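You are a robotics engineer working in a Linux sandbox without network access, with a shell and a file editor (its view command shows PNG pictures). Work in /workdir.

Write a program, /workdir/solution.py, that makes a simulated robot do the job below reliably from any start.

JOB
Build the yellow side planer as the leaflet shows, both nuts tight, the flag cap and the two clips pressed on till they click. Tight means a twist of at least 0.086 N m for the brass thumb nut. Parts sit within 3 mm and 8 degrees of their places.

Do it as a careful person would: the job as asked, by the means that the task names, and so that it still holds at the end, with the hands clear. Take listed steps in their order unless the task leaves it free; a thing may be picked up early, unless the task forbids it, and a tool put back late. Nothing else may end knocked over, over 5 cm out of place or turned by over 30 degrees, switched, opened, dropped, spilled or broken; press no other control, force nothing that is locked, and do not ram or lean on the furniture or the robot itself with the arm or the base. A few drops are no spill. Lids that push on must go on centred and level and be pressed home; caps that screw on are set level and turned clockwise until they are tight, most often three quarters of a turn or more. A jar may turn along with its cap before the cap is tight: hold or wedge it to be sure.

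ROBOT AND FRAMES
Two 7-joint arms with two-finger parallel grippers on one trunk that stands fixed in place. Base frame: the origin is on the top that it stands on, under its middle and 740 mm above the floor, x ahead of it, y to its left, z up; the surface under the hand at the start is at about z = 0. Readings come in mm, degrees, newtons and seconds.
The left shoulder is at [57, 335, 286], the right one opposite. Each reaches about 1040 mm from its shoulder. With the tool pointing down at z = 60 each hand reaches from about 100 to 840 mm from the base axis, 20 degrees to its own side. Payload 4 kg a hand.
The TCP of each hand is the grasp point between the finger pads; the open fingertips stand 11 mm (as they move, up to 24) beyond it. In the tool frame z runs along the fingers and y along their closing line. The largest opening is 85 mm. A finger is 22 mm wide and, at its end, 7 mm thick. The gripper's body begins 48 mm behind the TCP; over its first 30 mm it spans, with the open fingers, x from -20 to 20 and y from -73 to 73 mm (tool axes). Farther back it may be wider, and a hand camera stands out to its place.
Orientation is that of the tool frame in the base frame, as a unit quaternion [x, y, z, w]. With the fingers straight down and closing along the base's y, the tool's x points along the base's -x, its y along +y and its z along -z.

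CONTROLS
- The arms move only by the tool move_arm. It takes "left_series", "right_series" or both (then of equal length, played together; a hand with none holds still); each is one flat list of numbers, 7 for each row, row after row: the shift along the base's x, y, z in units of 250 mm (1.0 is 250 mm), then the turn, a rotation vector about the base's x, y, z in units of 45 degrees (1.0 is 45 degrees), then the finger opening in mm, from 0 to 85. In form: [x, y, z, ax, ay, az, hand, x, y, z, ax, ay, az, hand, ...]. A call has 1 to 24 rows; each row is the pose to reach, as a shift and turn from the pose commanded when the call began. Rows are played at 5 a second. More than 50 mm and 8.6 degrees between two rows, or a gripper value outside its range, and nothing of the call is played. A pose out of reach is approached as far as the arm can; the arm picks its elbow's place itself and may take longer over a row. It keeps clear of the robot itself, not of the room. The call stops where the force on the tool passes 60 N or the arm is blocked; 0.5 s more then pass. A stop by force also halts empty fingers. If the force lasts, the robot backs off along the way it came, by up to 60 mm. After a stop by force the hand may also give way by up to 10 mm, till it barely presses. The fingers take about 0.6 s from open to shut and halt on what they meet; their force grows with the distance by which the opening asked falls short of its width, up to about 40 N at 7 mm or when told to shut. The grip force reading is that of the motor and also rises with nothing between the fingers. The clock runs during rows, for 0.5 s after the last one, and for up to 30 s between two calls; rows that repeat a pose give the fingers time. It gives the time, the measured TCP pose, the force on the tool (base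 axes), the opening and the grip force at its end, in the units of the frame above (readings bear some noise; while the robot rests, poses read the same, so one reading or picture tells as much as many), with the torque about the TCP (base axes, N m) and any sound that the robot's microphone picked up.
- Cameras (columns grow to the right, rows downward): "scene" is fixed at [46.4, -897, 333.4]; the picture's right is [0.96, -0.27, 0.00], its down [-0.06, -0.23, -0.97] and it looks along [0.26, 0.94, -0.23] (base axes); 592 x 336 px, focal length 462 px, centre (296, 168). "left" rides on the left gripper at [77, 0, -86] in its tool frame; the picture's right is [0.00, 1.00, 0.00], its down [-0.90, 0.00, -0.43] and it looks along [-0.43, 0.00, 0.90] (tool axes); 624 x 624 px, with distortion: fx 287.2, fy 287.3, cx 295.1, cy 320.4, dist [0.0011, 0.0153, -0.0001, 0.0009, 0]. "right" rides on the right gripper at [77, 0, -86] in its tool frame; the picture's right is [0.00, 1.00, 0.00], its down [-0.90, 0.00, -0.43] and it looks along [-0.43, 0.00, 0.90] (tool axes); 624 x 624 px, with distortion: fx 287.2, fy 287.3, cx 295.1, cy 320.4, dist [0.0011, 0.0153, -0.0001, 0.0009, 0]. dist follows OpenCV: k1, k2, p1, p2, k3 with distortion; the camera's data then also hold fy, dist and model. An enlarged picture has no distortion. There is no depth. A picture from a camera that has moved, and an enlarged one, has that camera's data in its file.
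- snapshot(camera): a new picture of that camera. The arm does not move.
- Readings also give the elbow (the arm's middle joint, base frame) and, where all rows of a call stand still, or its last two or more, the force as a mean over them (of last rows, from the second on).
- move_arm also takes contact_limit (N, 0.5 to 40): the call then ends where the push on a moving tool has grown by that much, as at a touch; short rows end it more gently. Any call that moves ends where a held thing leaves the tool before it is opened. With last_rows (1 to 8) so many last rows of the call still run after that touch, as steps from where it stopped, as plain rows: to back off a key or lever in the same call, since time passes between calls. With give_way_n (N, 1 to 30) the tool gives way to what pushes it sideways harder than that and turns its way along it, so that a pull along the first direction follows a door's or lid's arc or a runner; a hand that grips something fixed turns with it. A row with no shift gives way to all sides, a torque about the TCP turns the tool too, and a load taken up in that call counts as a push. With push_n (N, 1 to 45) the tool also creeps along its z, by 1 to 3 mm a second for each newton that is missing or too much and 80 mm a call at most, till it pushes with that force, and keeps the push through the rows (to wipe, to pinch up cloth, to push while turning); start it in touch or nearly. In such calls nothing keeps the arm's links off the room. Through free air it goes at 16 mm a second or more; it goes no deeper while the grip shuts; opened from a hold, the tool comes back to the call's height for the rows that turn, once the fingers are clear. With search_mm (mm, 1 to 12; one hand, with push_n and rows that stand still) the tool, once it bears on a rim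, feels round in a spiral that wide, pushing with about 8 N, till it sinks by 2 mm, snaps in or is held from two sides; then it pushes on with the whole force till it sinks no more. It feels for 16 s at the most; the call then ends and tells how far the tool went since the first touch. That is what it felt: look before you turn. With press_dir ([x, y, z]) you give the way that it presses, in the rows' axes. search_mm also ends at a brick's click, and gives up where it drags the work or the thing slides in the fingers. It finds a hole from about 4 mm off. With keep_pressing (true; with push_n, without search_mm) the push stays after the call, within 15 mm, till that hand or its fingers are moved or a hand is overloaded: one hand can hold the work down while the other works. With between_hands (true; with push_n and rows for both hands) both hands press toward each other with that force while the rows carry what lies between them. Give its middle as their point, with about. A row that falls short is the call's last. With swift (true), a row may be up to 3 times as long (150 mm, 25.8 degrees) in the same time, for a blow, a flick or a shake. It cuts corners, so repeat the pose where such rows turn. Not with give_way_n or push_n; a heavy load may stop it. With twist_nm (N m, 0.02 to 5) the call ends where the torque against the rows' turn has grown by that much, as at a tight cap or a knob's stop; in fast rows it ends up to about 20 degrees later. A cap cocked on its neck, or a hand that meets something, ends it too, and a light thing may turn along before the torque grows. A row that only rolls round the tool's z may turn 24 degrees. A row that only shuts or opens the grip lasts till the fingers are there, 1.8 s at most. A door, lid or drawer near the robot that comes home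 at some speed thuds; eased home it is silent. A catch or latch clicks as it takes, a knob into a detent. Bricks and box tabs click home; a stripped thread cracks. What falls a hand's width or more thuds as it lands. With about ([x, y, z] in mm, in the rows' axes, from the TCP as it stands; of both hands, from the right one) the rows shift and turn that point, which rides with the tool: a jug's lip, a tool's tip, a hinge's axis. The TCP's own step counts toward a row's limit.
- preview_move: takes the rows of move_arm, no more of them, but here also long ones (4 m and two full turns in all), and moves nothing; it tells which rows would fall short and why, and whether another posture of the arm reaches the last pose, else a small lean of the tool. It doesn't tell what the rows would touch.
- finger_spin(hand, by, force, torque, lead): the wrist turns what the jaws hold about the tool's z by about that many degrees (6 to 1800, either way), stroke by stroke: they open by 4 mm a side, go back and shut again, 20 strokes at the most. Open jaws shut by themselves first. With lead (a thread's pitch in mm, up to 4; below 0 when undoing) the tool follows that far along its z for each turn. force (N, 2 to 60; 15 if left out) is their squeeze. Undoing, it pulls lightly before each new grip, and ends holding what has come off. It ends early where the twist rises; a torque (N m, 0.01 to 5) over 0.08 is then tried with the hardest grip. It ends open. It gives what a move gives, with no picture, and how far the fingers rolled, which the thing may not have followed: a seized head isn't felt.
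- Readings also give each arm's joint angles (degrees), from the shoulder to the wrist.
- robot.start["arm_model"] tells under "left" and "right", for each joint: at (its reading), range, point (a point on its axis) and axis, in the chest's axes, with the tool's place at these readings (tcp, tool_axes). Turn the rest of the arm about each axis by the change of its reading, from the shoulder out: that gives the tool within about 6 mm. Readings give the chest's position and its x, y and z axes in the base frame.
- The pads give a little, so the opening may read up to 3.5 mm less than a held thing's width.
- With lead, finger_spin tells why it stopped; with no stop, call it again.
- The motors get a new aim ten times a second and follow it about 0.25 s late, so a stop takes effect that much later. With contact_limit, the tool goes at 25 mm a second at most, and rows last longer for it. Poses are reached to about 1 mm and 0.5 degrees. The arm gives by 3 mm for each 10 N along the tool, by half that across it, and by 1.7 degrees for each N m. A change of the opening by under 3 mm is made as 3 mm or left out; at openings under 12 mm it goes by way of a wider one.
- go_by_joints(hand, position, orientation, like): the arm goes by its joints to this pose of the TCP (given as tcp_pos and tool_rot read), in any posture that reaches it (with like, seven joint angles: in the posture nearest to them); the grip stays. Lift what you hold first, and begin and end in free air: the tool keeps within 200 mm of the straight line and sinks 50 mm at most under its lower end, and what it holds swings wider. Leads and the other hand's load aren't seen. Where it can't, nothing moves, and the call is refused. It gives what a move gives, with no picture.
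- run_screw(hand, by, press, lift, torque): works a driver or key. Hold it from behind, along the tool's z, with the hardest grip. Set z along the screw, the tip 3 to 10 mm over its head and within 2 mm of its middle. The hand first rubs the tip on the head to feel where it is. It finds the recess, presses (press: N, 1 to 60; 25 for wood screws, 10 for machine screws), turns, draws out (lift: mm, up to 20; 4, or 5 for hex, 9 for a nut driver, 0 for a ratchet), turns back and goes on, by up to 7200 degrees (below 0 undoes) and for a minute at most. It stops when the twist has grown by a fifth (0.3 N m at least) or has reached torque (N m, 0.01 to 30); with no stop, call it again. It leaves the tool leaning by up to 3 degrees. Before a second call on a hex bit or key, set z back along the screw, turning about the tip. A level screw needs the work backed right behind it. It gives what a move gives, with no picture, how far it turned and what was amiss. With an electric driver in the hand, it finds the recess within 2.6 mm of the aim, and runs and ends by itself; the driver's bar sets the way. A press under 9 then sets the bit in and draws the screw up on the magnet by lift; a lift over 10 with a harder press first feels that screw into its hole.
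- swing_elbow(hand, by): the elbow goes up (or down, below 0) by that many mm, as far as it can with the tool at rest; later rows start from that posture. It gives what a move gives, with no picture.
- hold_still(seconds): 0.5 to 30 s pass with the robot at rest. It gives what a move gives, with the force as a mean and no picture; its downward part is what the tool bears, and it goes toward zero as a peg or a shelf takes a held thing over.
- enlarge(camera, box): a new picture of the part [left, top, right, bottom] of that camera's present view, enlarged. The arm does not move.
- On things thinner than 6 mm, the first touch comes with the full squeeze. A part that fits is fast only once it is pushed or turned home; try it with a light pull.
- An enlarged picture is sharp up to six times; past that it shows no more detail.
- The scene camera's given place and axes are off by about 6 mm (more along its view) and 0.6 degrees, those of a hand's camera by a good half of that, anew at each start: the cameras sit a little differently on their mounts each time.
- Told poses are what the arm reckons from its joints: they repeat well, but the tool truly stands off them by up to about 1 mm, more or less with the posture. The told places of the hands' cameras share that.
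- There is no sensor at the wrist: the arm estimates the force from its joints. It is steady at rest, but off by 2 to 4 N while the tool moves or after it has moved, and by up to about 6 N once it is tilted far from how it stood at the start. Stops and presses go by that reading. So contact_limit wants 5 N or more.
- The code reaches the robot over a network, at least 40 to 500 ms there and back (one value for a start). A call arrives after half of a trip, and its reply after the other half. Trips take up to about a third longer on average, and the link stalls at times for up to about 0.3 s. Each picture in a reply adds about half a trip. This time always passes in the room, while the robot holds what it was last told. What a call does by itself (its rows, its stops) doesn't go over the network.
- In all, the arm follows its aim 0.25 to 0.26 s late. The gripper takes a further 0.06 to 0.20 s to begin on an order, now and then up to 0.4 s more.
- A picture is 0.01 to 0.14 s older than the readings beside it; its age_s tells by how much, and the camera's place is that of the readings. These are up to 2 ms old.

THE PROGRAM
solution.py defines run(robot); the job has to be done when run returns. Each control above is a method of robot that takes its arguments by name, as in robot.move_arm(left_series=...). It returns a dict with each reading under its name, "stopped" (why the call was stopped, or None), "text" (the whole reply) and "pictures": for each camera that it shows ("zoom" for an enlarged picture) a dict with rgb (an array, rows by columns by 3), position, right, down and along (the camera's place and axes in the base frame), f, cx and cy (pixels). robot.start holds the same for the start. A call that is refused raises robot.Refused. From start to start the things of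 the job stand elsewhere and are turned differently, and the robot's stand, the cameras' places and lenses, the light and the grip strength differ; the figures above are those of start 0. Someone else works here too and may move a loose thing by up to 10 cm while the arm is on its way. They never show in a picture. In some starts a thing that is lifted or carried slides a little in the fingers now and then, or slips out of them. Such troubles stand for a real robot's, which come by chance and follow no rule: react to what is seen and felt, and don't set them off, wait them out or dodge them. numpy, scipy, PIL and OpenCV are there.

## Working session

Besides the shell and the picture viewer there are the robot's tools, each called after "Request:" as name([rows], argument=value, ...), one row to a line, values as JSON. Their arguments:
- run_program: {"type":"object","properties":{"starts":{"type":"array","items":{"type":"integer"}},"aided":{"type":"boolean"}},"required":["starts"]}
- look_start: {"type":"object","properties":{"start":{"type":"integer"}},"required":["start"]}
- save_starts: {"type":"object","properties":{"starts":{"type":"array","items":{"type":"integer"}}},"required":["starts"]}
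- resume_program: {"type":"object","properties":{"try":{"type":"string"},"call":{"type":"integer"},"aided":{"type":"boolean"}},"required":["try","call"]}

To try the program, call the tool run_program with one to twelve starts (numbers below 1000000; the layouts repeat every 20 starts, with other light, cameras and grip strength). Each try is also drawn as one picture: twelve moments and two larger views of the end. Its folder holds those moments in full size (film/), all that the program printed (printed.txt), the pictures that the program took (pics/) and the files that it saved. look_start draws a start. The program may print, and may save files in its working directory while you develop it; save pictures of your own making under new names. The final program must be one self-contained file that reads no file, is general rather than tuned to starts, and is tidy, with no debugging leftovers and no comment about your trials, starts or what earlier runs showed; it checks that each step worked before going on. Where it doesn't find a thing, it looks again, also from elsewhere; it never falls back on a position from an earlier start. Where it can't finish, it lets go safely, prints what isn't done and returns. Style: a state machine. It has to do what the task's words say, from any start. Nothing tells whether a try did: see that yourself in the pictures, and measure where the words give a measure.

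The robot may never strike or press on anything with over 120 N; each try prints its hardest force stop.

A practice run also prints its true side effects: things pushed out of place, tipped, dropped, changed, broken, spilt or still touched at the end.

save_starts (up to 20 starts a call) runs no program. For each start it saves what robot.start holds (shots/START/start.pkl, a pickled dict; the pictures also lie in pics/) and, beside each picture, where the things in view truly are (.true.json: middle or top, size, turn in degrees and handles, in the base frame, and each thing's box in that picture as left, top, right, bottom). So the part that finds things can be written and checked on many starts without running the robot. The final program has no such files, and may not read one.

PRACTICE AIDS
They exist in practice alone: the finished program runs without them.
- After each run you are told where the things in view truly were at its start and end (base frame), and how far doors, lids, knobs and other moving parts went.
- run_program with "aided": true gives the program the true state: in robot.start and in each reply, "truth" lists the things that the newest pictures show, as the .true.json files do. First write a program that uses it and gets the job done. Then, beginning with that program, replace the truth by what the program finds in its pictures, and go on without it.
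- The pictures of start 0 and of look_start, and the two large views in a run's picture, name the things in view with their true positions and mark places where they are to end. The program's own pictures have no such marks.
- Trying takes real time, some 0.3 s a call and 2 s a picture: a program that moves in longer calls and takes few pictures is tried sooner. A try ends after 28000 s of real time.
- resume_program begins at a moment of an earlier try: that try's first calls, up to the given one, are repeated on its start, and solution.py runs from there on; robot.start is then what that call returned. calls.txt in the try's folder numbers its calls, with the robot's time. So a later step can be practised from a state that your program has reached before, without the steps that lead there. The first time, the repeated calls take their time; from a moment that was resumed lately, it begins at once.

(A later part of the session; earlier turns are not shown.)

Request:
run_program(starts=[82,83,86,89,91,92,94,95,96,97,98,99])

```text
start 82: the program ran to its end; ended at 2378 s after 690 calls; force stops 0; side effects: none; picture: runs/028_start82/film.png
truly, at the start (base frame, mm): ballast slug middle [316.0, 235.0, 27.0], turned 55.0 degrees; ballast slug middle [135.0, 206.0, 9.0], turned -176.0 degrees; ballast slug middle [121.0, 242.0, 9.0], turned 23.0 degrees; ballast slug middle [117.0, 209.0, 9.0], turned 3.0 degrees; short foam float middle [129.0, 122.0, 9.0], turned -163.0 degrees; long foam float middle [286.0, 148.0, 27.0], turned 113.0 degrees; planer cover middle [405.0, 155.0, 33.0], turned -90.0 degrees; tow arm middle [446.0, -279.0, 48.0], turned -91.0 degrees; tail bracket middle [450.0, -396.0, 34.0], turned -37.0 degrees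; strike flag middle [327.0, -344.0, 31.0], turned -180.0 degrees; red release clip middle [134.0, -161.0, 7.0], turned -106.0 degrees; blue release clip middle [176.0, -424.0, 25.0], turned -132.0 degrees; brass thumb nut middle [374.0, -200.0, 25.0], turned 14.0 degrees; brass thumb nut middle [112.0, -255.0, 7.0], turned 137.0 degrees; flag cap middle [179.0, -239.0, 24.0], turned 109.0 degrees; planer leaflet middle [575.0, -90.0, 133.0], turned -90.0 degrees
truly, at the end (base frame, mm): ballast slug middle [250.0, -178.0, 31.0], turned 58.0 degrees; long foam float middle [294.0, -126.0, 31.0], turned 90.0 degrees; planer cover middle [280.0, -89.0, 47.0], turned -90.0 degrees; tow arm middle [293.0, -41.0, 74.0], turned -89.0 degrees; tail bracket middle [293.0, -179.0, 60.0], turned -90.0 degrees; strike flag middle [342.0, -128.0, 48.0], turned -90.0 degrees; red release clip middle [293.0, -21.0, 116.0], turned -91.0 degrees; blue release clip middle [293.0, -161.0, 88.0], turned -90.0 degrees; brass thumb nut middle [294.0, -59.0, 57.0], turned -4.0 degrees; brass thumb nut middle [293.0, -197.0, 57.0], turned 95.0 degrees; flag cap middle [288.0, -109.0, 60.0], turned 113.0 degrees
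APPROACH: the slug is not where it was seen
APPROACH: the slug is not where it was seen
APPROACH: the slug is not where it was seen
APPROACH: the flag is not where it was seen
The planer is built.
calls 690 pics 244 real 5104s cpu 263s

start 83: the program ran to its end; ended at 1240 s after 453 calls; force stops 1, the hardest at 60 N; side effects: none; picture: runs/028_start83/film.png
truly, at the start (base frame, mm): ballast slug middle [336.0, 299.0, 27.0], turned -156.0 degrees; ballast slug middle [125.0, 147.0, 9.0], turned 52.0 degrees; ballast slug middle [204.0, 254.0, 27.0], turned 26.0 degrees; ballast slug middle [167.0, 241.0, 27.0], turned 103.0 degrees; short foam float middle [285.0, 300.0, 27.0], turned -90.0 degrees; long foam float middle [285.0, 180.0, 27.0], turned -90.0 degrees; planer cover middle [405.0, 205.0, 33.0], turned -90.0 degrees; tow arm middle [437.0, -161.0, 48.0], turned -98.0 degrees; tail bracket middle [441.0, -310.0, 34.0], turned 43.0 degrees; strike flag middle [327.0, -294.0, 31.0], turned -180.0 degrees; red release clip middle [149.0, -71.0, 18.0], turned -95.0 degrees; blue release clip middle [221.0, -340.0, 25.0], turned -23.0 degrees; brass thumb nut middle [397.0, -144.0, 25.0], turned -143.0 degrees; brass thumb nut middle [204.0, -145.0, 25.0], turned 1.0 degrees; flag cap middle [277.0, -267.0, 24.0], turned 136.0 degrees; planer leaflet middle [574.0, -44.0, 133.0], turned -90.0 degrees
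truly, at the end (base frame, mm): ballast slug middle [247.0, -127.0, 31.0], turned -164.0 degrees; ballast slug middle [249.0, -28.0, 31.0], turned 24.0 degrees; ballast slug middle [250.0, 23.0, 31.0], turned 95.0 degrees; short foam float middle [295.0, 26.0, 31.0], turned -2.0 degrees; long foam float middle [292.0, -76.0, 31.0], turned -91.0 degrees; planer cover middle [280.0, -38.0, 47.0], turned -91.0 degrees; tow arm middle [294.0, 10.0, 74.0], turned -90.0 degrees; tail bracket middle [290.0, -129.0, 60.0], turned -91.0 degrees; strike flag middle [341.0, -78.0, 47.0], turned -91.0 degrees; red release clip middle [147.0, -71.0, 18.0], turned -96.0 degrees; blue release clip middle [221.0, -340.0, 25.0], turned -23.0 degrees; brass thumb nut middle [294.0, -9.0, 57.0], turned -154.0 degrees; brass thumb nut middle [291.0, -147.0, 57.0], turned -13.0 degrees; flag cap middle [285.0, -25.0, 51.0], turned 178.0 degrees
CARRY: the right arm was stopped: stopped in row 8 (right hand): the held thing left the tool; the commanded pose is now the measured one
PRESS: the flag cap did not click
Not done: flag cap, red clip, blue clip
calls 453 pics 132 real 3746s cpu 101s

start 86: the program ran to its end; ended at 1240 s after 519 calls; force stops 0; side effects: none; picture: runs/028_start86/film.png
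truly, at the start (base frame, mm): ballast slug middle [380.0, 139.0, 27.0], turned 95.0 degrees; ballast slug middle [177.0, 100.0, 9.0], turned -95.0 degrees; ballast slug middle [237.0, 138.0, 27.0], turned -166.0 degrees; ballast slug middle [316.0, 236.0, 27.0], turned -167.0 degrees; short foam float middle [171.0, 163.0, 9.0], turned 51.0 degrees; long foam float middle [335.0, 130.0, 27.0], turned -90.0 degrees; planer cover middle [455.0, 155.0, 33.0], turned -90.0 degrees; tow arm middle [452.0, -104.0, 48.0], turned -13.0 degrees; tail bracket middle [441.0, -397.0, 34.0], turned 62.0 degrees; strike flag middle [377.0, -344.0, 31.0], turned -180.0 degrees; red release clip middle [193.0, -249.0, 8.0], turned -117.0 degrees; blue release clip middle [291.0, -399.0, 25.0], turned 73.0 degrees; brass thumb nut middle [470.0, -241.0, 25.0], turned 72.0 degrees; brass thumb nut middle [177.0, -200.0, 7.0], turned 90.0 degrees; flag cap middle [151.0, -316.0, 6.0], turned -149.0 degrees; planer hull middle [330.0, -90.0, 39.0], turned -90.0 degrees
truly, at the end (base frame, mm): ballast slug middle [298.0, -179.0, 31.0], turned 97.0 degrees; ballast slug middle [299.0, -129.0, 31.0], turned -89.0 degrees; ballast slug middle [300.0, -29.0, 31.0], turned -166.0 degrees; ballast slug middle [300.0, -79.0, 31.0], turned -163.0 degrees; short foam float middle [344.0, -25.0, 31.0], turned -91.0 degrees; long foam float middle [343.0, -128.0, 31.0], turned -91.0 degrees; planer cover middle [331.0, -90.0, 47.0], turned -91.0 degrees; tow arm middle [345.0, -41.0, 74.0], turned -90.0 degrees; tail bracket middle [343.0, -180.0, 60.0], turned -91.0 degrees; strike flag middle [392.0, -130.0, 48.0], turned -91.0 degrees; red release clip middle [345.0, -22.0, 116.0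], turned 89.0 degrees; blue release clip middle [344.0, -162.0, 88.0], turned -88.0 degrees; brass thumb nut middle [344.0, -60.0, 57.0], turned 54.0 degrees; brass thumb nut middle [343.0, -198.0, 57.0], turned 64.0 degrees
GRASP: the fingers did not shut on the slug
GRASP: the left arm was stopped: stopped in row 2 (left hand): the held thing left the tool; the commanded pose is now the measured one
The planer is built.
calls 519 pics 159 real 3704s cpu 106s

start 89: the program ran to its end; ended at 1467 s after 545 calls; force stops 0; side effects: none; picture: runs/028_start89/film.png
truly, at the start (base frame, mm): ballast slug middle [151.0, 306.0, 9.0], turned 55.0 degrees; ballast slug middle [188.0, 233.0, 9.0], turned -23.0 degrees; ballast slug middle [319.0, 186.0, 27.0], turned -43.0 degrees; ballast slug middle [214.0, 349.0, 27.0], turned -80.0 degrees; short foam float middle [335.0, 350.0, 27.0], turned -90.0 degrees; long foam float middle [335.0, 259.0, 27.0], turned -172.0 degrees; planer cover middle [455.0, 255.0, 33.0], turned -90.0 degrees; tow arm middle [489.0, -212.0, 48.0], turned -94.0 degrees; tail bracket middle [445.0, -328.0, 34.0], turned -146.0 degrees; strike flag middle [376.0, -244.0, 31.0], turned -180.0 degrees; red release clip middle [173.0, -1.0, 7.0], turned 19.0 degrees; blue release clip middle [221.0, -319.0, 25.0], turned -115.0 degrees; brass thumb nut middle [398.0, 19.0, 25.0], turned -5.0 degrees; brass thumb nut middle [166.0, -141.0, 7.0], turned 169.0 degrees; flag cap middle [183.0, 86.0, 6.0], turned 111.0 degrees; planer hull middle [330.0, 10.0, 39.0], turned -90.0 degrees
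truly, at the end (base frame, mm): ballast slug middle [297.0, -78.0, 31.0], turned -43.0 degrees; short foam float middle [344.0, 76.0, 31.0], turned -91.0 degrees; long foam float middle [342.0, -26.0, 31.0], turned -91.0 degrees; planer cover middle [330.0, 11.0, 47.0], turned -92.0 degrees; tow arm middle [345.0, 59.0, 74.0], turned -94.0 degrees; tail bracket middle [341.0, -79.0, 60.0], turned -93.0 degrees; strike flag middle [390.0, -30.0, 48.0], turned -93.0 degrees; red release clip middle [346.0, 79.0, 116.0], turned -91.0 degrees; blue release clip middle [342.0, -61.0, 88.0], turned -91.0 degrees; brass thumb nut middle [340.0, -97.0, 57.0], turned -11.0 degrees; brass thumb nut middle [344.0, 41.0, 57.0], turned 144.0 degrees
RELEASE: the slug is caught above its seat; it is taken anew
GRASP: the fingers did not shut on the long foam float
The planer is built.
calls 545 pics 168 real 4121s cpu 160s

start 91: the program ran to its end; ended at 1584 s after 619 calls; force stops 0; side effects: none; picture: runs/028_start91/film.png
truly, at the start (base frame, mm): ballast slug middle [198.0, 252.0, 9.0], turned 57.0 degrees; ballast slug middle [388.0, 284.0, 27.0], turned 21.0 degrees; ballast slug middle [263.0, 285.0, 27.0], turned 69.0 degrees; short foam float middle [318.0, 342.0, 27.0], turned -173.0 degrees; long foam float middle [335.0, 230.0, 27.0], turned -90.0 degrees; planer cover middle [455.0, 255.0, 33.0], turned -90.0 degrees; tow arm middle [461.0, -181.0, 48.0], turned 26.0 degrees; tail bracket middle [504.0, -315.0, 34.0], turned 39.0 degrees; strike flag middle [376.0, -244.0, 31.0], turned -180.0 degrees; red release clip middle [240.0, -72.0, 25.0], turned 90.0 degrees; blue release clip middle [186.0, -329.0, 7.0], turned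 -139.0 degrees; brass thumb nut middle [459.0, 103.0, 25.0], turned 156.0 degrees; brass thumb nut middle [173.0, -197.0, 7.0], turned 65.0 degrees; flag cap middle [220.0, -226.0, 24.0], turned -122.0 degrees; planer hull middle [330.0, 10.0, 39.0], turned -90.0 degrees; planer project board middle [360.0, 10.0, 14.0], turned -90.0 degrees
truly, at the end (base frame, mm): ballast slug middle [298.0, -78.0, 31.0], turned 25.0 degrees; short foam float middle [344.0, 77.0, 31.0], turned 179.0 degrees; long foam float middle [343.0, -26.0, 31.0], turned -91.0 degrees; planer cover middle [330.0, 12.0, 47.0], turned -91.0 degrees; tow arm middle [344.0, 60.0, 74.0], turned -92.0 degrees; tail bracket middle [342.0, -79.0, 60.0], turned -91.0 degrees; strike flag middle [391.0, -28.0, 48.0], turned -91.0 degrees; red release clip middle [345.0, 79.0, 116.0], turned 89.0 degrees; blue release clip middle [342.0, -61.0, 88.0], turned -90.0 degrees; brass thumb nut middle [343.0, 41.0, 57.0], turned 142.0 degrees; brass thumb nut middle [342.0, -97.0, 57.0], turned 52.0 degrees
GRASP: the fingers did not shut on the long foam float
INSPECT: no longer on its seat: slug
INSPECT: no longer on its seat: slug
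INSPECT: no longer on its seat: slug
The planer is built.
calls 619 pics 242 real 4239s cpu 187s

start 92: the program ran to its end; ended at 1285 s after 492 calls; force stops 0; side effects: none; picture: runs/028_start92/film.png
truly, at the start (base frame, mm): ballast slug middle [331.0, 290.0, 27.0], turned 162.0 degrees; ballast slug middle [166.0, 219.0, 27.0], turned -123.0 degrees; ballast slug middle [144.0, 291.0, 9.0], turned 24.0 degrees; ballast slug middle [165.0, 184.0, 27.0], turned 173.0 degrees; short foam float middle [104.0, 212.0, 9.0], turned -16.0 degrees; long foam float middle [285.0, 180.0, 27.0], turned -90.0 degrees; planer cover middle [405.0, 205.0, 33.0], turned -90.0 degrees; tow arm middle [407.0, -175.0, 48.0], turned 43.0 degrees; tail bracket middle [486.0, -406.0, 25.0], turned 1.0 degrees; strike flag middle [327.0, -294.0, 31.0], turned -180.0 degrees; red release clip middle [216.0, -253.0, 25.0], turned -10.0 degrees; brass thumb nut middle [351.0, 51.0, 25.0], turned -148.0 degrees; brass thumb nut middle [104.0, -171.0, 7.0], turned -139.0 degrees; flag cap middle [138.0, -215.0, 6.0], turned 50.0 degrees; planer leaflet middle [586.0, -59.0, 133.0], turned -90.0 degrees; planer project board middle [310.0, -40.0, 14.0], turned -90.0 degrees
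truly, at the end (base frame, mm): ballast slug middle [250.0, -130.0, 31.0], turned 168.0 degrees; planer cover middle [280.0, -40.0, 47.0], turned -89.0 degrees; tow arm middle [293.0, 9.0, 74.0], turned -92.0 degrees; tail bracket middle [294.0, -130.0, 60.0], turned -91.0 degrees; strike flag middle [342.0, -77.0, 48.0], turned -89.0 degrees; red release clip middle [293.0, 28.0, 116.0], turned -89.0 degrees; blue release clip middle [294.0, -112.0, 88.0], turned -89.0 degrees; brass thumb nut middle [292.0, -10.0, 57.0], turned -106.0 degrees; brass thumb nut middle [294.0, -148.0, 57.0], turned -156.0 degrees; flag cap middle [288.0, -60.0, 60.0], turned 44.0 degrees
GRASP: the fingers did not shut on the slug
The planer is built.
calls 492 pics 150 real 3548s cpu 117s

start 94: the program ran to its end; ended at 1192 s after 399 calls; force stops 0; side effects: none; picture: runs/028_start94/film.png
truly, at the start (base frame, mm): ballast slug middle [192.0, 292.0, 9.0], turned 140.0 degrees; ballast slug middle [201.0, 190.0, 9.0], turned 79.0 degrees; ballast slug middle [155.0, 285.0, 9.0], turned -94.0 degrees; ballast slug middle [164.0, 233.0, 9.0], turned 23.0 degrees; short foam float middle [223.0, 243.0, 27.0], turned 86.0 degrees; long foam float middle [318.0, 178.0, 27.0], turned 93.0 degrees; planer cover middle [455.0, 205.0, 33.0], turned -90.0 degrees; tow arm middle [416.0, 19.0, 48.0], turned 99.0 degrees; tail bracket middle [346.0, -382.0, 34.0], turned -177.0 degrees; strike flag middle [377.0, -294.0, 31.0], turned -180.0 degrees; red release clip middle [187.0, -208.0, 8.0], turned -108.0 degrees; blue release clip middle [185.0, -371.0, 7.0], turned 97.0 degrees; brass thumb nut middle [404.0, -107.0, 25.0], turned 91.0 degrees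; brass thumb nut middle [231.0, -307.0, 25.0], turned -27.0 degrees; flag cap middle [157.0, -199.0, 6.0], turned -75.0 degrees; planer hull middle [330.0, -40.0, 39.0], turned -90.0 degrees
truly, at the end (base frame, mm): short foam float middle [344.0, 25.0, 31.0], turned 89.0 degrees; long foam float middle [342.0, -78.0, 31.0], turned 89.0 degrees; planer cover middle [330.0, -40.0, 47.0], turned -91.0 degrees; tow arm middle [344.0, 8.0, 74.0], turned -92.0 degrees; tail bracket middle [340.0, -131.0, 60.0], turned -91.0 degrees; strike flag middle [376.0, -294.0, 31.0], turned -180.0 degrees; red release clip middle [187.0, -208.0, 8.0], turned -108.0 degrees; blue release clip middle [185.0, -371.0, 7.0], turned 97.0 degrees; brass thumb nut middle [385.0, -67.0, 27.0], turned -82.0 degrees; brass thumb nut middle [344.0, -10.0, 57.0], turned -60.0 degrees
GRASP: the left arm was stopped: stopped in row 2 (left hand): the held thing left the tool; the commanded pose is now the measured one
CARRY: the right arm was stopped: stopped in row 5 (right hand): the held thing left the tool; the commanded pose is now the measured one
Not done: thumb nut, flag, flag cap, red clip, blue clip
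calls 399 pics 136 real 3134s cpu 173s

start 95: the program ran to its end; ended at 1212 s after 434 calls; force stops 0; side effects: none; picture: runs/028_start95/film.png
truly, at the start (base frame, mm): ballast slug middle [176.0, 277.0, 7.0], turned 89.0 degrees; ballast slug middle [389.0, 199.0, 27.0], turned 11.0 degrees; ballast slug middle [182.0, 345.0, 9.0], turned 175.0 degrees; ballast slug middle [336.0, 189.0, 27.0], turned -44.0 degrees; short foam float middle [269.0, 341.0, 27.0], turned 178.0 degrees; long foam float middle [164.0, 202.0, 19.0], turned -180.0 degrees; planer cover middle [455.0, 255.0, 33.0], turned -90.0 degrees; tow arm middle [414.0, -148.0, 48.0], turned 166.0 degrees; tail bracket middle [493.0, -359.0, 34.0], turned -13.0 degrees; strike flag middle [376.0, -244.0, 31.0], turned -180.0 degrees; red release clip middle [316.0, -238.0, 25.0], turned -62.0 degrees; blue release clip middle [269.0, -303.0, 25.0], turned 23.0 degrees; brass thumb nut middle [491.0, -87.0, 25.0], turned -112.0 degrees; brass thumb nut middle [259.0, -17.0, 25.0], turned -85.0 degrees; flag cap middle [177.0, -78.0, 7.0], turned -85.0 degrees; planer hull middle [330.0, 10.0, 39.0], turned -90.0 degrees
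truly, at the end (base frame, mm): ballast slug middle [300.0, -80.0, 31.0], turned 10.0 degrees; ballast slug middle [299.0, -30.0, 31.0], turned -49.0 degrees; short foam float middle [341.0, 75.0, 31.0], turned -89.0 degrees; planer cover middle [329.0, 10.0, 47.0], turned -89.0 degrees; tow arm middle [341.0, 58.0, 74.0], turned -88.0 degrees; tail bracket middle [344.0, -80.0, 60.0], turned -89.0 degrees; strike flag middle [391.0, -29.0, 47.0], turned -90.0 degrees; red release clip middle [316.0, -238.0, 25.0], turned -62.0 degrees; blue release clip middle [269.0, -303.0, 25.0], turned 23.0 degrees; brass thumb nut middle [342.0, 40.0, 57.0], turned -138.0 degrees; brass thumb nut middle [344.0, -98.0, 57.0], turned -101.0 degrees; flag cap middle [417.0, 108.0, 25.0], turned 153.0 degrees
GRASP: the left arm was stopped: stopped in row 3 (left hand): the held thing left the tool; the commanded pose is now the measured one
APPROACH: the left arm fell short
APPROACH: the flag cap is not where it was seen
Not done: flag cap, red clip, blue clip
calls 434 pics 130 real 3342s cpu 132s

start 96: the program ran to its end; ended at 1425 s after 485 calls; force stops 0; side effects: none; picture: runs/028_start96/film.png
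truly, at the start (base frame, mm): ballast slug middle [168.0, 35.0, 27.0], turned 159.0 degrees; ballast slug middle [334.0, 193.0, 27.0], turned -134.0 degrees; ballast slug middle [116.0, 182.0, 9.0], turned 83.0 degrees; ballast slug middle [111.0, 60.0, 9.0], turned 175.0 degrees; short foam float middle [137.0, 126.0, 18.0], turned 175.0 degrees; long foam float middle [249.0, 178.0, 27.0], turned 124.0 degrees; planer cover middle [405.0, 105.0, 33.0], turned -90.0 degrees; tow arm middle [434.0, -148.0, 48.0], turned 25.0 degrees; tail bracket middle [305.0, -518.0, 34.0], turned -17.0 degrees; strike flag middle [327.0, -394.0, 31.0], turned -180.0 degrees; red release clip middle [148.0, -240.0, 7.0], turned 15.0 degrees; blue release clip middle [233.0, -517.0, 25.0], turned -123.0 degrees; brass thumb nut middle [393.0, -85.0, 25.0], turned 159.0 degrees; flag cap middle [213.0, -199.0, 24.0], turned -47.0 degrees; planer leaflet middle [577.0, -128.0, 133.0], turned -89.0 degrees; blue fishing t-shirt middle [355.0, -659.0, 35.0], its own corners (two of the hem, then the upper outer ends) [[360.0, -578.0, 2.0], [378.0, -654.0, 1.0], [257.0, -675.0, 1.0], [428.0, -598.0, 3.0]], the middle of its top edge [303.0, -751.0, 2.0], 17% lying open
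truly, at the end (base frame, mm): ballast slug middle [267.0, -229.0, 31.0], turned -137.0 degrees; long foam float middle [309.0, -175.0, 31.0], turned 91.0 degrees; planer cover middle [295.0, -138.0, 47.0], turned -89.0 degrees; tow arm middle [307.0, -90.0, 74.0], turned -87.0 degrees; tail bracket middle [311.0, -228.0, 60.0], turned -89.0 degrees; strike flag middle [357.0, -176.0, 48.0], turned -89.0 degrees; red release clip middle [158.0, -248.0, 7.0], turned 69.0 degrees; blue release clip middle [258.0, -517.0, 25.0], turned -123.0 degrees; brass thumb nut middle [308.0, -108.0, 57.0], turned 145.0 degrees; brass thumb nut middle [311.0, -246.0, 57.0], turned 9.0 degrees; flag cap middle [304.0, -158.0, 60.0], turned -39.0 degrees
GRASP: the fingers did not shut on the slug
GRASP: the fingers did not shut on the red clip
APPROACH: the red clip is not where it was seen
Not done: red clip, blue clip
calls 485 pics 154 real 3753s cpu 141s

start 97: the program ran to its end; ended at 1332 s after 547 calls; force stops 0; side effects: none; picture: runs/028_start97/film.png
truly, at the start (base frame, mm): ballast slug middle [177.0, 205.0, 27.0], turned -142.0 degrees; ballast slug middle [152.0, 287.0, 9.0], turned -176.0 degrees; ballast slug middle [250.0, 300.0, 27.0], turned 169.0 degrees; ballast slug middle [213.0, 247.0, 27.0], turned -13.0 degrees; short foam float middle [122.0, 142.0, 9.0], turned -113.0 degrees; long foam float middle [279.0, 212.0, 27.0], turned 81.0 degrees; planer cover middle [405.0, 205.0, 33.0], turned -90.0 degrees; tow arm middle [386.0, -53.0, 48.0], turned -19.0 degrees; tail bracket middle [445.0, -286.0, 34.0], turned -84.0 degrees; strike flag middle [327.0, -294.0, 31.0], turned -180.0 degrees; red release clip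 middle [128.0, -269.0, 7.0], turned 40.0 degrees; blue release clip middle [223.0, -353.0, 25.0], turned -139.0 degrees; brass thumb nut middle [442.0, 10.0, 25.0], turned 22.0 degrees; brass thumb nut middle [251.0, -197.0, 25.0], turned 85.0 degrees; flag cap middle [175.0, -16.0, 24.0], turned 44.0 degrees; planer leaflet middle [575.0, -40.0, 133.0], turned -90.0 degrees
truly, at the end (base frame, mm): ballast slug middle [250.0, -129.0, 31.0], turned -142.0 degrees; ballast slug middle [249.0, 21.0, 31.0], turned -170.0 degrees; ballast slug middle [249.0, -29.0, 31.0], turned 168.0 degrees; ballast slug middle [249.0, -79.0, 31.0], turned -19.0 degrees; short foam float middle [293.0, 26.0, 31.0], turned -179.0 degrees; long foam float middle [293.0, -76.0, 31.0], turned 91.0 degrees; planer cover middle [280.0, -39.0, 47.0], turned -89.0 degrees; tow arm middle [293.0, 10.0, 74.0], turned -91.0 degrees; tail bracket middle [294.0, -129.0, 60.0], turned -91.0 degrees; strike flag middle [342.0, -77.0, 48.0], turned -90.0 degrees; red release clip middle [294.0, 29.0, 116.0], turned 90.0 degrees; blue release clip middle [295.0, -111.0, 88.0], turned 91.0 degrees; brass thumb nut middle [293.0, -9.0, 57.0], turned 7.0 degrees; brass thumb nut middle [294.0, -147.0, 57.0], turned 62.0 degrees; flag cap middle [289.0, -59.0, 60.0], turned 43.0 degrees
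GRASP: the fingers did not shut on the short foam float
The planer is built.
calls 547 pics 166 real 3755s cpu 132s

start 98: the program ran to its end; ended at 1063 s after 450 calls; force stops 0; side effects: none; picture: runs/028_start98/film.png
truly, at the start (base frame, mm): ballast slug middle [150.0, 180.0, 9.0], turned -1.0 degrees; ballast slug middle [217.0, 239.0, 27.0], turned -15.0 degrees; ballast slug middle [283.0, 218.0, 27.0], turned 75.0 degrees; ballast slug middle [228.0, 196.0, 27.0], turned 76.0 degrees; short foam float middle [335.0, 300.0, 27.0], turned -90.0 degrees; long foam float middle [335.0, 180.0, 27.0], turned -90.0 degrees; planer cover middle [455.0, 205.0, 33.0], turned -90.0 degrees; tow arm middle [462.0, -231.0, 48.0], turned 76.0 degrees; tail bracket middle [388.0, -409.0, 34.0], turned -12.0 degrees; strike flag middle [377.0, -294.0, 31.0], turned -180.0 degrees; red release clip middle [254.0, -143.0, 25.0], turned 85.0 degrees; blue release clip middle [235.0, -326.0, 25.0], turned -45.0 degrees; brass thumb nut middle [426.0, -114.0, 25.0], turned 113.0 degrees; brass thumb nut middle [273.0, -190.0, 25.0], turned -21.0 degrees; flag cap middle [200.0, -131.0, 6.0], turned -98.0 degrees; planer leaflet middle [631.0, -59.0, 133.0], turned -88.0 degrees
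truly, at the end (base frame, mm): ballast slug middle [299.0, -129.0, 31.0], turned 3.0 degrees; ballast slug middle [299.0, 21.0, 31.0], turned -10.0 degrees; ballast slug middle [299.0, -79.0, 31.0], turned 71.0 degrees; ballast slug middle [299.0, -29.0, 31.0], turned 71.0 degrees; short foam float middle [344.0, 26.0, 31.0], turned -90.0 degrees; long foam float middle [344.0, -77.0, 31.0], turned -90.0 degrees; planer cover middle [331.0, -39.0, 47.0], turned -90.0 degrees; tow arm middle [344.0, 9.0, 74.0], turned -90.0 degrees; tail bracket middle [344.0, -130.0, 60.0], turned -91.0 degrees; strike flag middle [392.0, -78.0, 48.0], turned -90.0 degrees; red release clip middle [344.0, 29.0, 116.0], turned 89.0 degrees; blue release clip middle [344.0, -111.0, 88.0], turned 90.0 degrees; brass thumb nut middle [344.0, -9.0, 57.0], turned 81.0 degrees; brass thumb nut middle [343.0, -147.0, 57.0], turned -47.0 degrees; flag cap middle [339.0, -59.0, 60.0], turned -99.0 degrees
The planer is built.
calls 450 pics 138 real 3169s cpu 65s

start 99: the program ran to its end; ended at 1158 s after 432 calls; force stops 0; side effects: none; picture: runs/028_start99/film.png
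truly, at the start (base frame, mm): ballast slug middle [265.0, 272.0, 27.0], turned 165.0 degrees; ballast slug middle [385.0, 152.0, 27.0], turned -79.0 degrees; ballast slug middle [212.0, 236.0, 27.0], turned -95.0 degrees; ballast slug middle [150.0, 172.0, 9.0], turned 117.0 degrees; short foam float middle [342.0, 294.0, 27.0], turned -128.0 degrees; long foam float middle [335.0, 180.0, 27.0], turned -90.0 degrees; planer cover middle [455.0, 205.0, 33.0], turned -90.0 degrees; tow arm middle [456.0, -219.0, 48.0], turned 156.0 degrees; tail bracket middle [467.0, -351.0, 34.0], turned 54.0 degrees; strike flag middle [376.0, -294.0, 31.0], turned -180.0 degrees; red release clip middle [218.0, -307.0, 25.0], turned -29.0 degrees; blue release clip middle [223.0, -386.0, 25.0], turned 46.0 degrees; brass thumb nut middle [398.0, 35.0, 25.0], turned -92.0 degrees; brass thumb nut middle [184.0, -133.0, 7.0], turned 137.0 degrees; planer leaflet middle [628.0, -52.0, 133.0], turned -89.0 degrees; planer hull middle [330.0, -40.0, 39.0], turned -90.0 degrees
truly, at the end (base frame, mm): ballast slug middle [298.0, -78.0, 31.0], turned 164.0 degrees; ballast slug middle [297.0, -128.0, 31.0], turned -88.0 degrees; ballast slug middle [299.0, -28.0, 31.0], turned -95.0 degrees; ballast slug middle [299.0, 22.0, 31.0], turned 121.0 degrees; short foam float middle [344.0, 26.0, 31.0], turned -91.0 degrees; long foam float middle [342.0, -77.0, 31.0], turned -91.0 degrees; planer cover middle [330.0, -39.0, 47.0], turned -91.0 degrees; tow arm middle [343.0, 10.0, 74.0], turned -92.0 degrees; tail bracket middle [342.0, -129.0, 60.0], turned -91.0 degrees; strike flag middle [391.0, -79.0, 47.0], turned -92.0 degrees; red release clip middle [218.0, -307.0, 25.0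], turned -29.0 degrees; blue release clip middle [224.0, -386.0, 25.0], turned 46.0 degrees; brass thumb nut middle [341.0, -147.0, 57.0], turned -116.0 degrees; brass thumb nut middle [343.0, -9.0, 57.0], turned 57.0 degrees; flag cap middle [338.0, -58.0, 61.0], turned -61.0 degrees
APPROACH: the slug is not where it was seen
PRESS: the flag cap did not click
INSERT: the flag cap did not go on; it is taken anew
PRESS: the flag cap did not click
INSERT: the flag cap did not go on; it is taken anew
Not done: flag cap, red clip, blue clip
calls 432 pics 125 real 3472s cpu 68s
```

```bash
cd /workdir; cat dev/lg.sh; sed -n '/== flag cap/,$p' runs/028_start99/log.txt | grep -v "go_by_" | cut -c1-215 | head -120
```

```text
#!/bin/bash
# dev/lg.sh 014_start0 [all]
f=$(ls -d /workdir/runs/$1*)/log.txt
if [ -z "$2" ]; then sed 's/; the commanded pose.*//' $f | grep -v -E '^  #[0-9]+ .* g[0-9.]+ (dq\[.*\])? ?( ?stopped in row [0-9]+ \([a-z]+ hand\): the force on the tool changed by as much as was asked)?$' | cut -c1-260; else sed 's/; the commanded pose.*//' $f | cut -c1-300; fi
== flag cap[ 157.7 -201.1    6. ] up[ 0. -0.  1.] l c0.8 lean 0/0 w14/26 g0.2   1s
[APPROACH #355 t1027]
  #356 t1030 move_a3 r  p[336.8 -59.  216.4] F[ 1.2  1.7 -1.2] M[-0.39, 0.15, -0.09] w23.5 g0.0  
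  #359 t1045 move_a6 l  p[ 157.7 -201.1   84.4] F[-0.5  0.8  0.5] M[-0.25, 0.02, 0.13] w26.5 g0.1  
   confirm#360 flag cap[ 157.2 -201.4    6. ] up[ 0. -0.  1.] s0.91 f0.86 v1.00 w2.19 d[-0.5 -0.3 -0.  -0.   0.  -0.3]
[GRASP #360 t1045]
  #361 t1047 move_a1 l  p[ 157.3 -201.3   73.5] F[0.4 0.8 0.1] M[-0.16, 0.04, 0.3] w26.5 g0.1  
  #362 t1050 move_a9 l {'contact_limit': 10.0} p[ 157.3 -201.1   28.5] F[0.2 0.9 0.8] M[-0.19, -0.01, 0.09] w26.5 g0.0  
   feel#362 free d[ 0.2  0.3 -0.6  0.1 -0.1 -0.1] F[0.2 0.9 0.8]
  #363 t1051 move_a1 l  p[ 157.2 -201.2   28.8] F[0.1 1.  1.2] M[-0.22, -0.02, 0.09] w13.5 g33.6  
  #364 t1053 move_a4 l  p[ 157.1 -201.    54.3] F[0.  1.8 0.2] M[-0.23, -0.27, 0.03] w13.5 g33.8  
[CARRY #364 t1053]
   inhand#365 d[ 0.3  0.1  0.5  0.  -0.4 -0. ] s0.96 n106 w13.5 0.1s
  #366 t1057 move_a13 l  p[337.1 -59.5 108.4] F[0.1 1.7 1.3] M[-0.29, -0.02, 0.02] w13.5 g33.5  
[INSERT #366 t1057]
   base#367 d[ 0.9 -0.4 -0.7 -0.   0.   0.1] s0.99/0.99 n220
   inhand#368 d[-0.1  0.   0.2  0.  -0.1 -0. ] s0.96 n107 w13.5 0.1s
  #369 t1059 move_a3 l  p[337.5 -59.8  96.5] F[-0.1  1.9  0.6] M[-0.39, 0.07, 0.2] w13.5 g33.9  
  #370 t1062 move_a6 l {'contact_limit': 8.0} p[338.  -59.9  84. ] F[1.  1.  1.6] M[-0.1, 0.26, 0.11] w13.5 g33.2  stopped in row 6 (left hand): the force on the tool changed by as much as was asked; the commanded p
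   feel#370 hit d[ 0.1 -0.2  4.  -0.  -0.   0.2] F[1.  1.  1.6]
   inhand#371 d[-0.1  0.   0.1 -0.   0.1 -0. ] s0.95 n107 w13.5 0.1s
   lower#371 ok h1.4 e0
[PRESS #371 t1062]
  #372 t1064 move_a3 l  p[337.9 -60.   83.9] F[0.2 2.  4.8] M[-0.12, 0.25, 0.11] w13.5 g34.3  
  #373 t1065 move_a3 l  p[338.  -60.   83.8] F[-1.1  3.6 11. ] M[-0.09, 0.29, 0.11] w13.5 g34.0  
  #374 t1066 move_a3 l  p[338.  -60.   83.8] F[-1.9  4.4 15.4] M[-0.03, 0.33, 0.11] w13.5 g34.0  
  #375 t1068 move_a3 l  p[338.  -60.1  83.6] F[-3.3  5.8 21.1] M[-0.01, 0.35, 0.11] w13.5 g33.5  
  #376 t1069 move_a3 l  p[337.9 -60.2  82.8] F[-4.   6.5 23.8] M[-0.01, 0.23, 0.11] w13.5 g33.6  
  #377 t1071 move_a3 l  p[338.3 -60.5  81.6] F[-3.6  5.3 24.6] M[0.02, 0.14, -0.01] w13.2 g33.7  
  #378 t1072 move_a3 l  p[338.  -61.2  79.1] F[-2.8  4.9 24.5] M[0.1, 0.21, 0.11] w13.2 g33.8  
  #379 t1073 move_a3 l  p[338.2 -61.3  76.5] F[-2.4  4.  24.8] M[-0.2, 0.28, 0.15] w13.2 g34.0  
  #380 t1075 move_a3 l  p[338.2 -61.3  76.5] F[-3.5  5.5 29.9] M[-0.15, 0.27, 0.15] w13.2 g33.6  
  #381 t1076 move_a3 l  p[338.3 -61.3  76.5] F[-4.1  6.5 33.8] M[-0.11, 0.31, 0.15] w13.2 g34.5  
  #382 t1078 move_a3 l  p[338.3 -61.4  76.4] F[-5.3  8.1 39.9] M[-0.08, 0.35, 0.14] w13.2 g33.7  
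  #383 t1079 move_a3 l  p[338.3 -61.4  76.4] F[-6.2  9.  44. ] M[-0.04, 0.36, 0.15] w13.2 g34.0  
  #384 t1080 move_a3 l  p[338.4 -61.4  76.3] F[-7.5 10.4 50.1] M[0.01, 0.36, 0.14] w13.2 g34.0  
  #385 t1082 move_a3 l  p[338.4 -61.5  76.2] F[-8.  11.4 54.1] M[0.03, 0.42, 0.14] w13.2 g33.6  
  #386 t1084 move_a6 l  p[337.8 -60.9  77.1] F[ 1.7 -1.   2.9] M[-0.29, 0.08, 0.15] w13.2 g33.6  
  #387 t1087 move_a9 l {'contact_limit': 8.0} p[337.7 -59.8 100.5] F[1.6 2.2 0.5] M[-0.4, 0.19, 0.01] w13.2 g34.2  
   feel#387 free d[-0.2 -0.1  0.3  0.1 -0.1 -0. ] F[1.6 2.2 0.5]
PRESS: the flag cap did not click
[INSERT #387 t1087]
   base#388 d[-0.5  0.8 -0.9 -0.   0.   0.2] s0.99/0.99 n205
   inhand#389 d[ 1.   0.  -6.9 -0.   0.4  0. ] s0.95 n106 w13.2 0.7s
INSERT: the flag cap did not go on; it is taken anew
[CARRY #389 t1087]
   inhand#390 d[ 0.1 -0.  -0.1 -0.  -0.  -0. ] s0.96 n106 w13.2 0.1s
  #391 t1092 move_a14 l  p[ 157.2 -202.3   37.9] F[-0.9  2.1  0.4] M[-0.17, -0.12, 0.03] w13.2 g33.8  
[SET_ASIDE #391 t1092]
   inhand#392 d[ 0.1 -0.  -0.1 -0.  -0.   0. ] s0.99 n106 w13.2 0.1s
  #393 t1094 move_a1 l  p[ 157.3 -202.7   32.8] F[-0.3  1.4 -0.1] M[-0.35, -0.18, 0.14] w13.2 g34.2  
  #394 t1095 move_a2 l {'contact_limit': 6.0} p[ 156.8 -202.6   27.6] F[0.  1.6 0.2] M[-0.26, -0.02, 0.13] w13.2 g33.8  
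   feel#394 free d[-0.2 -0.2  0.3  0.1  0.1  0.1] F[0.  1.6 0.2]
  #395 t1096 move_a1 l  p[ 156.8 -202.6   27.5] F[-0.2  1.3  0.1] M[-0.22, -0.05, 0.13] w21.2 g0.0  
  #396 t1098 move_a3 l  p[ 156.5 -202.6   72.3] F[0.7 2.  0.3] M[-0.24, 0.31, -0.03] w21.2 g0.1  
[CHOOSE #396 t1098]
== flag cap[ 157.2 -201.4    6. ] up[ 0. -0.  1.] l c0.9 lean 0/0 w14/26 g0.2   1s
[APPROACH #396 t1098]
  #397 t1101 move_a4 l  p[ 156.4 -201.4   84.4] F[ 0.6  0.7 -0.3] M[-0.19, 0.08, 0.15] w25.2 g0.0  
   confirm#398 flag cap[ 157.4 -199.8    6. ] up[ 0. -0.  1.] s0.91 f0.85 v1.00 w2.17 d[ 0.2  1.6 -0.  -0.   0.  -0.3]
[GRASP #398 t1101]
  #399 t1103 move_a1 l  p[ 157.2 -199.7   74.3] F[0.6 1.5 0. ] M[-0.34, 0.09, 0.05] w25.2 g0.1  
  #400 t1106 move_a9 l {'contact_limit': 10.0} p[ 157.7 -199.9   28.8] F[0.1 1.3 0.2] M[-0.26, 0.0, 0.23] w25.2 g0.1  
   feel#400 free d[ 0.3 -0.  -0.2  0.1  0.1 -0.1] F[0.1 1.3 0.2]
  #401 t1107 move_a1 l  p[ 157.6 -199.9   29.1] F[0.  1.3 0.3] M[-0.25, -0.01, 0.23] w14.0 g33.3  
  #402 t1108 move_a4 l  p[ 156.8 -199.7   54.1] F[-0.3  1.2  0.3] M[-0.26, -0.03, 0.13] w14.0 g33.4  
[CARRY #402 t1108]
   inhand#403 d[ 0.2  0.1  0.5 -0.  -0.5  0. ] s0.95 n112 w14.0 0.1s
  #404 t1113 move_a17 l  p[337.7 -59.1 107.7] F[ 0.9  2.1 -0.1] M[-0.35, 0.18, 0.17] w14.0 g34.5  
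[INSERT #404 t1113]
   base#405 d[ 0.  -0.2 -1.1 -0.   0.  -0. ] s0.99/0.99 n217
   inhand#406 d[-0.1  0.   0.2 -0.  -0.1  0. ] s0.96 n112 w14.0 0.1s
  #407 t1116 move_a3 l  p[337.6 -59.3  96.4] F[ 0.1  1.6 -0.5] M[-0.49, 0.03, 0.07] w14.0 g34.0  
  #408 t1118 move_a6 l {'contact_limit': 8.0} p[338.  -59.4  84.9] F[0.5 1.8 1.6] M[-0.39, 0.08, 0.17] w14.0 g33.2  stopped in row 6 (left hand): the force on the tool changed by as much as was asked; the commanded 
   feel#408 hit d[ 0.4  0.   4.9  0.2 -0.1  0. ] F[0.5 1.8 1.6]
   inhand#409 d[ 0.3 -0.  -0.1  0.   0.6 -0. ] s0.92 n112 w14.0 0.1s
   lower#409 ok h2.6 e0
[PRESS #409 t1118]
  #410 t1120 move_a3 l  p[338.1 -59.8  84.8] F[-0.2  2.3  5.2] M[-0.38, 0.09, 0.16] w14.0 g34.1  
  #411 t1121 move_a3 l  p[338.  -59.8  84.7] F[-0.3  4.7 11.2] M[-0.35, 0.12, 0.16] w14.0 g33.5  
  #412 t1123 move_a3 l  p[338.2 -59.8  84.6] F[-2.5  5.4 15.5] M[-0.32, 0.14, 0.17] w14.0 g33.9  
  #413 t1124 move_a3 l  p[338.1 -59.8  84.6] F[-2.4  7.  21.4] M[-0.24, 0.15, 0.16] w14.0 g34.0  
  #414 t1126 move_a3 l  p[338.1 -59.9  83.9] F[-2.7  7.5 23.5] M[-0.23, 0.23, 0.19] w14.0 g33.9  
  #415 t1127 move_a3 l  p[338.2 -60.6  81. ] F[-3.5  5.8 23.3] M[-0.31, 0.14, 0.15] w13.5 g33.7  
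  #416 t1128 move_a3 l  p[338.  -60.7  79.6] F[-3.4  5.9 24.7] M[-0.2, 0.12, 0.21] w13.2 g33.9  
  #417 t1130 move_a3 l  p[338.  -61.   76.5] F[-2.8  4.2 23.6] M[-0.09, 0.24, 0.2] w13.2 g33.6  
  #418 t1131 move_a3 l  p[338.  -61.1  76.5] F[-3.5  5.3 27.8] M[-0.05, 0.26, 0.19] w13.2 g33.5  
  #419 t1133 move_a3 l  p[338.1 -61.1  76.5] F[-4.8  6.9 33.8] M[-0.01, 0.27, 0.19] w13.2 g33.9  
  #420 t1134 move_a3 l  p[338.1 -61.1  76.5] F[-5.4  7.8 38. ] M[0.03, 0.32, 0.21] w13.2 g34.1  
  #421 t1136 move_a3 l  p[338.1 -61.1  76.4] F[-6.6  9.4 44. ] M[0.06, 0.35, 0.21] w13.2 g33.6  
  #422 t1137 move_a3 l  p[338.2 -61.2  76.3] F[-7.3 10.4 48.2] M[0.07, 0.39, 0.22] w13.2 g33.6  
  #423 t1138 move_a3 l  p[338.2 -61.2  76.2] F[-8.5 11.9 54.1] M[0.14, 0.41, 0.21] w13.2 g34.2  
  #424 t1140 move_a6 l  p[337.9 -60.6  77. ] F[0.5 0.2 4.7] M[-0.24, 0.13, 0.2] w13.2 g34.2  
  #425 t1143 move_a9 l {'contact_limit': 8.0} p[337.2 -60.1  99.6] F[0.4 0.1 0.3] M[0.05, 0.16, -0.03] w13.2 g34.1  
   feel#425 free d[-0.4 -0.7 -0.6  0.  -0.1  0. ] F[0.4 0.1 0.3]
PRESS: the flag cap did not click
[INSERT #425 t1143]
   base#426 d[ 0.1 -0.2 -0.7 -0.1  0.   0. ] s0.98/0.98 n207
   inhand#427 d[ 0.7  0.1 -7.1 -0.1 -0.2  0. ] s0.96 n105 w13.2 0.7s
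INSERT: the flag cap did not go on; it is taken anew
[FINISH #427 t1143]
  #428 t1147 move_a16 l {'contact_limit': 6.0} p[338.  -58.7  83.6] F[-0.2  1.2  0.4] M[-0.28, -0.08, 0.21] w13.2 g33.6  stopped in row 6 (left hand): the force on the tool changed by as much as was asked; the comma
   feel#428 hit d[ 0.4  0.7 60.6  0.  -0.1  0. ] F[-0.2  1.2  0.4]
  #429 t1148 move_a1 l  p[338.  -59.2  83.5] F[-0.3  1.5  0.2] M[-0.28, -0.15, 0.27] w22.5 g0.2  
  #430 t1149 move_a3 l  p[337.  -59.1 128.4] F[-0.1  2.1 -0.6] M[-0.45, -0.05, 0.02] w22.5 g0.1  
  #431 t1151 move_a3 l  p[337.5 -58.8 216.8] F[0.7 1.  1. ] M[-0.17, 0.11, 0.15] w22.5 g0.1  
Not done: flag cap, red clip, blue clip
```

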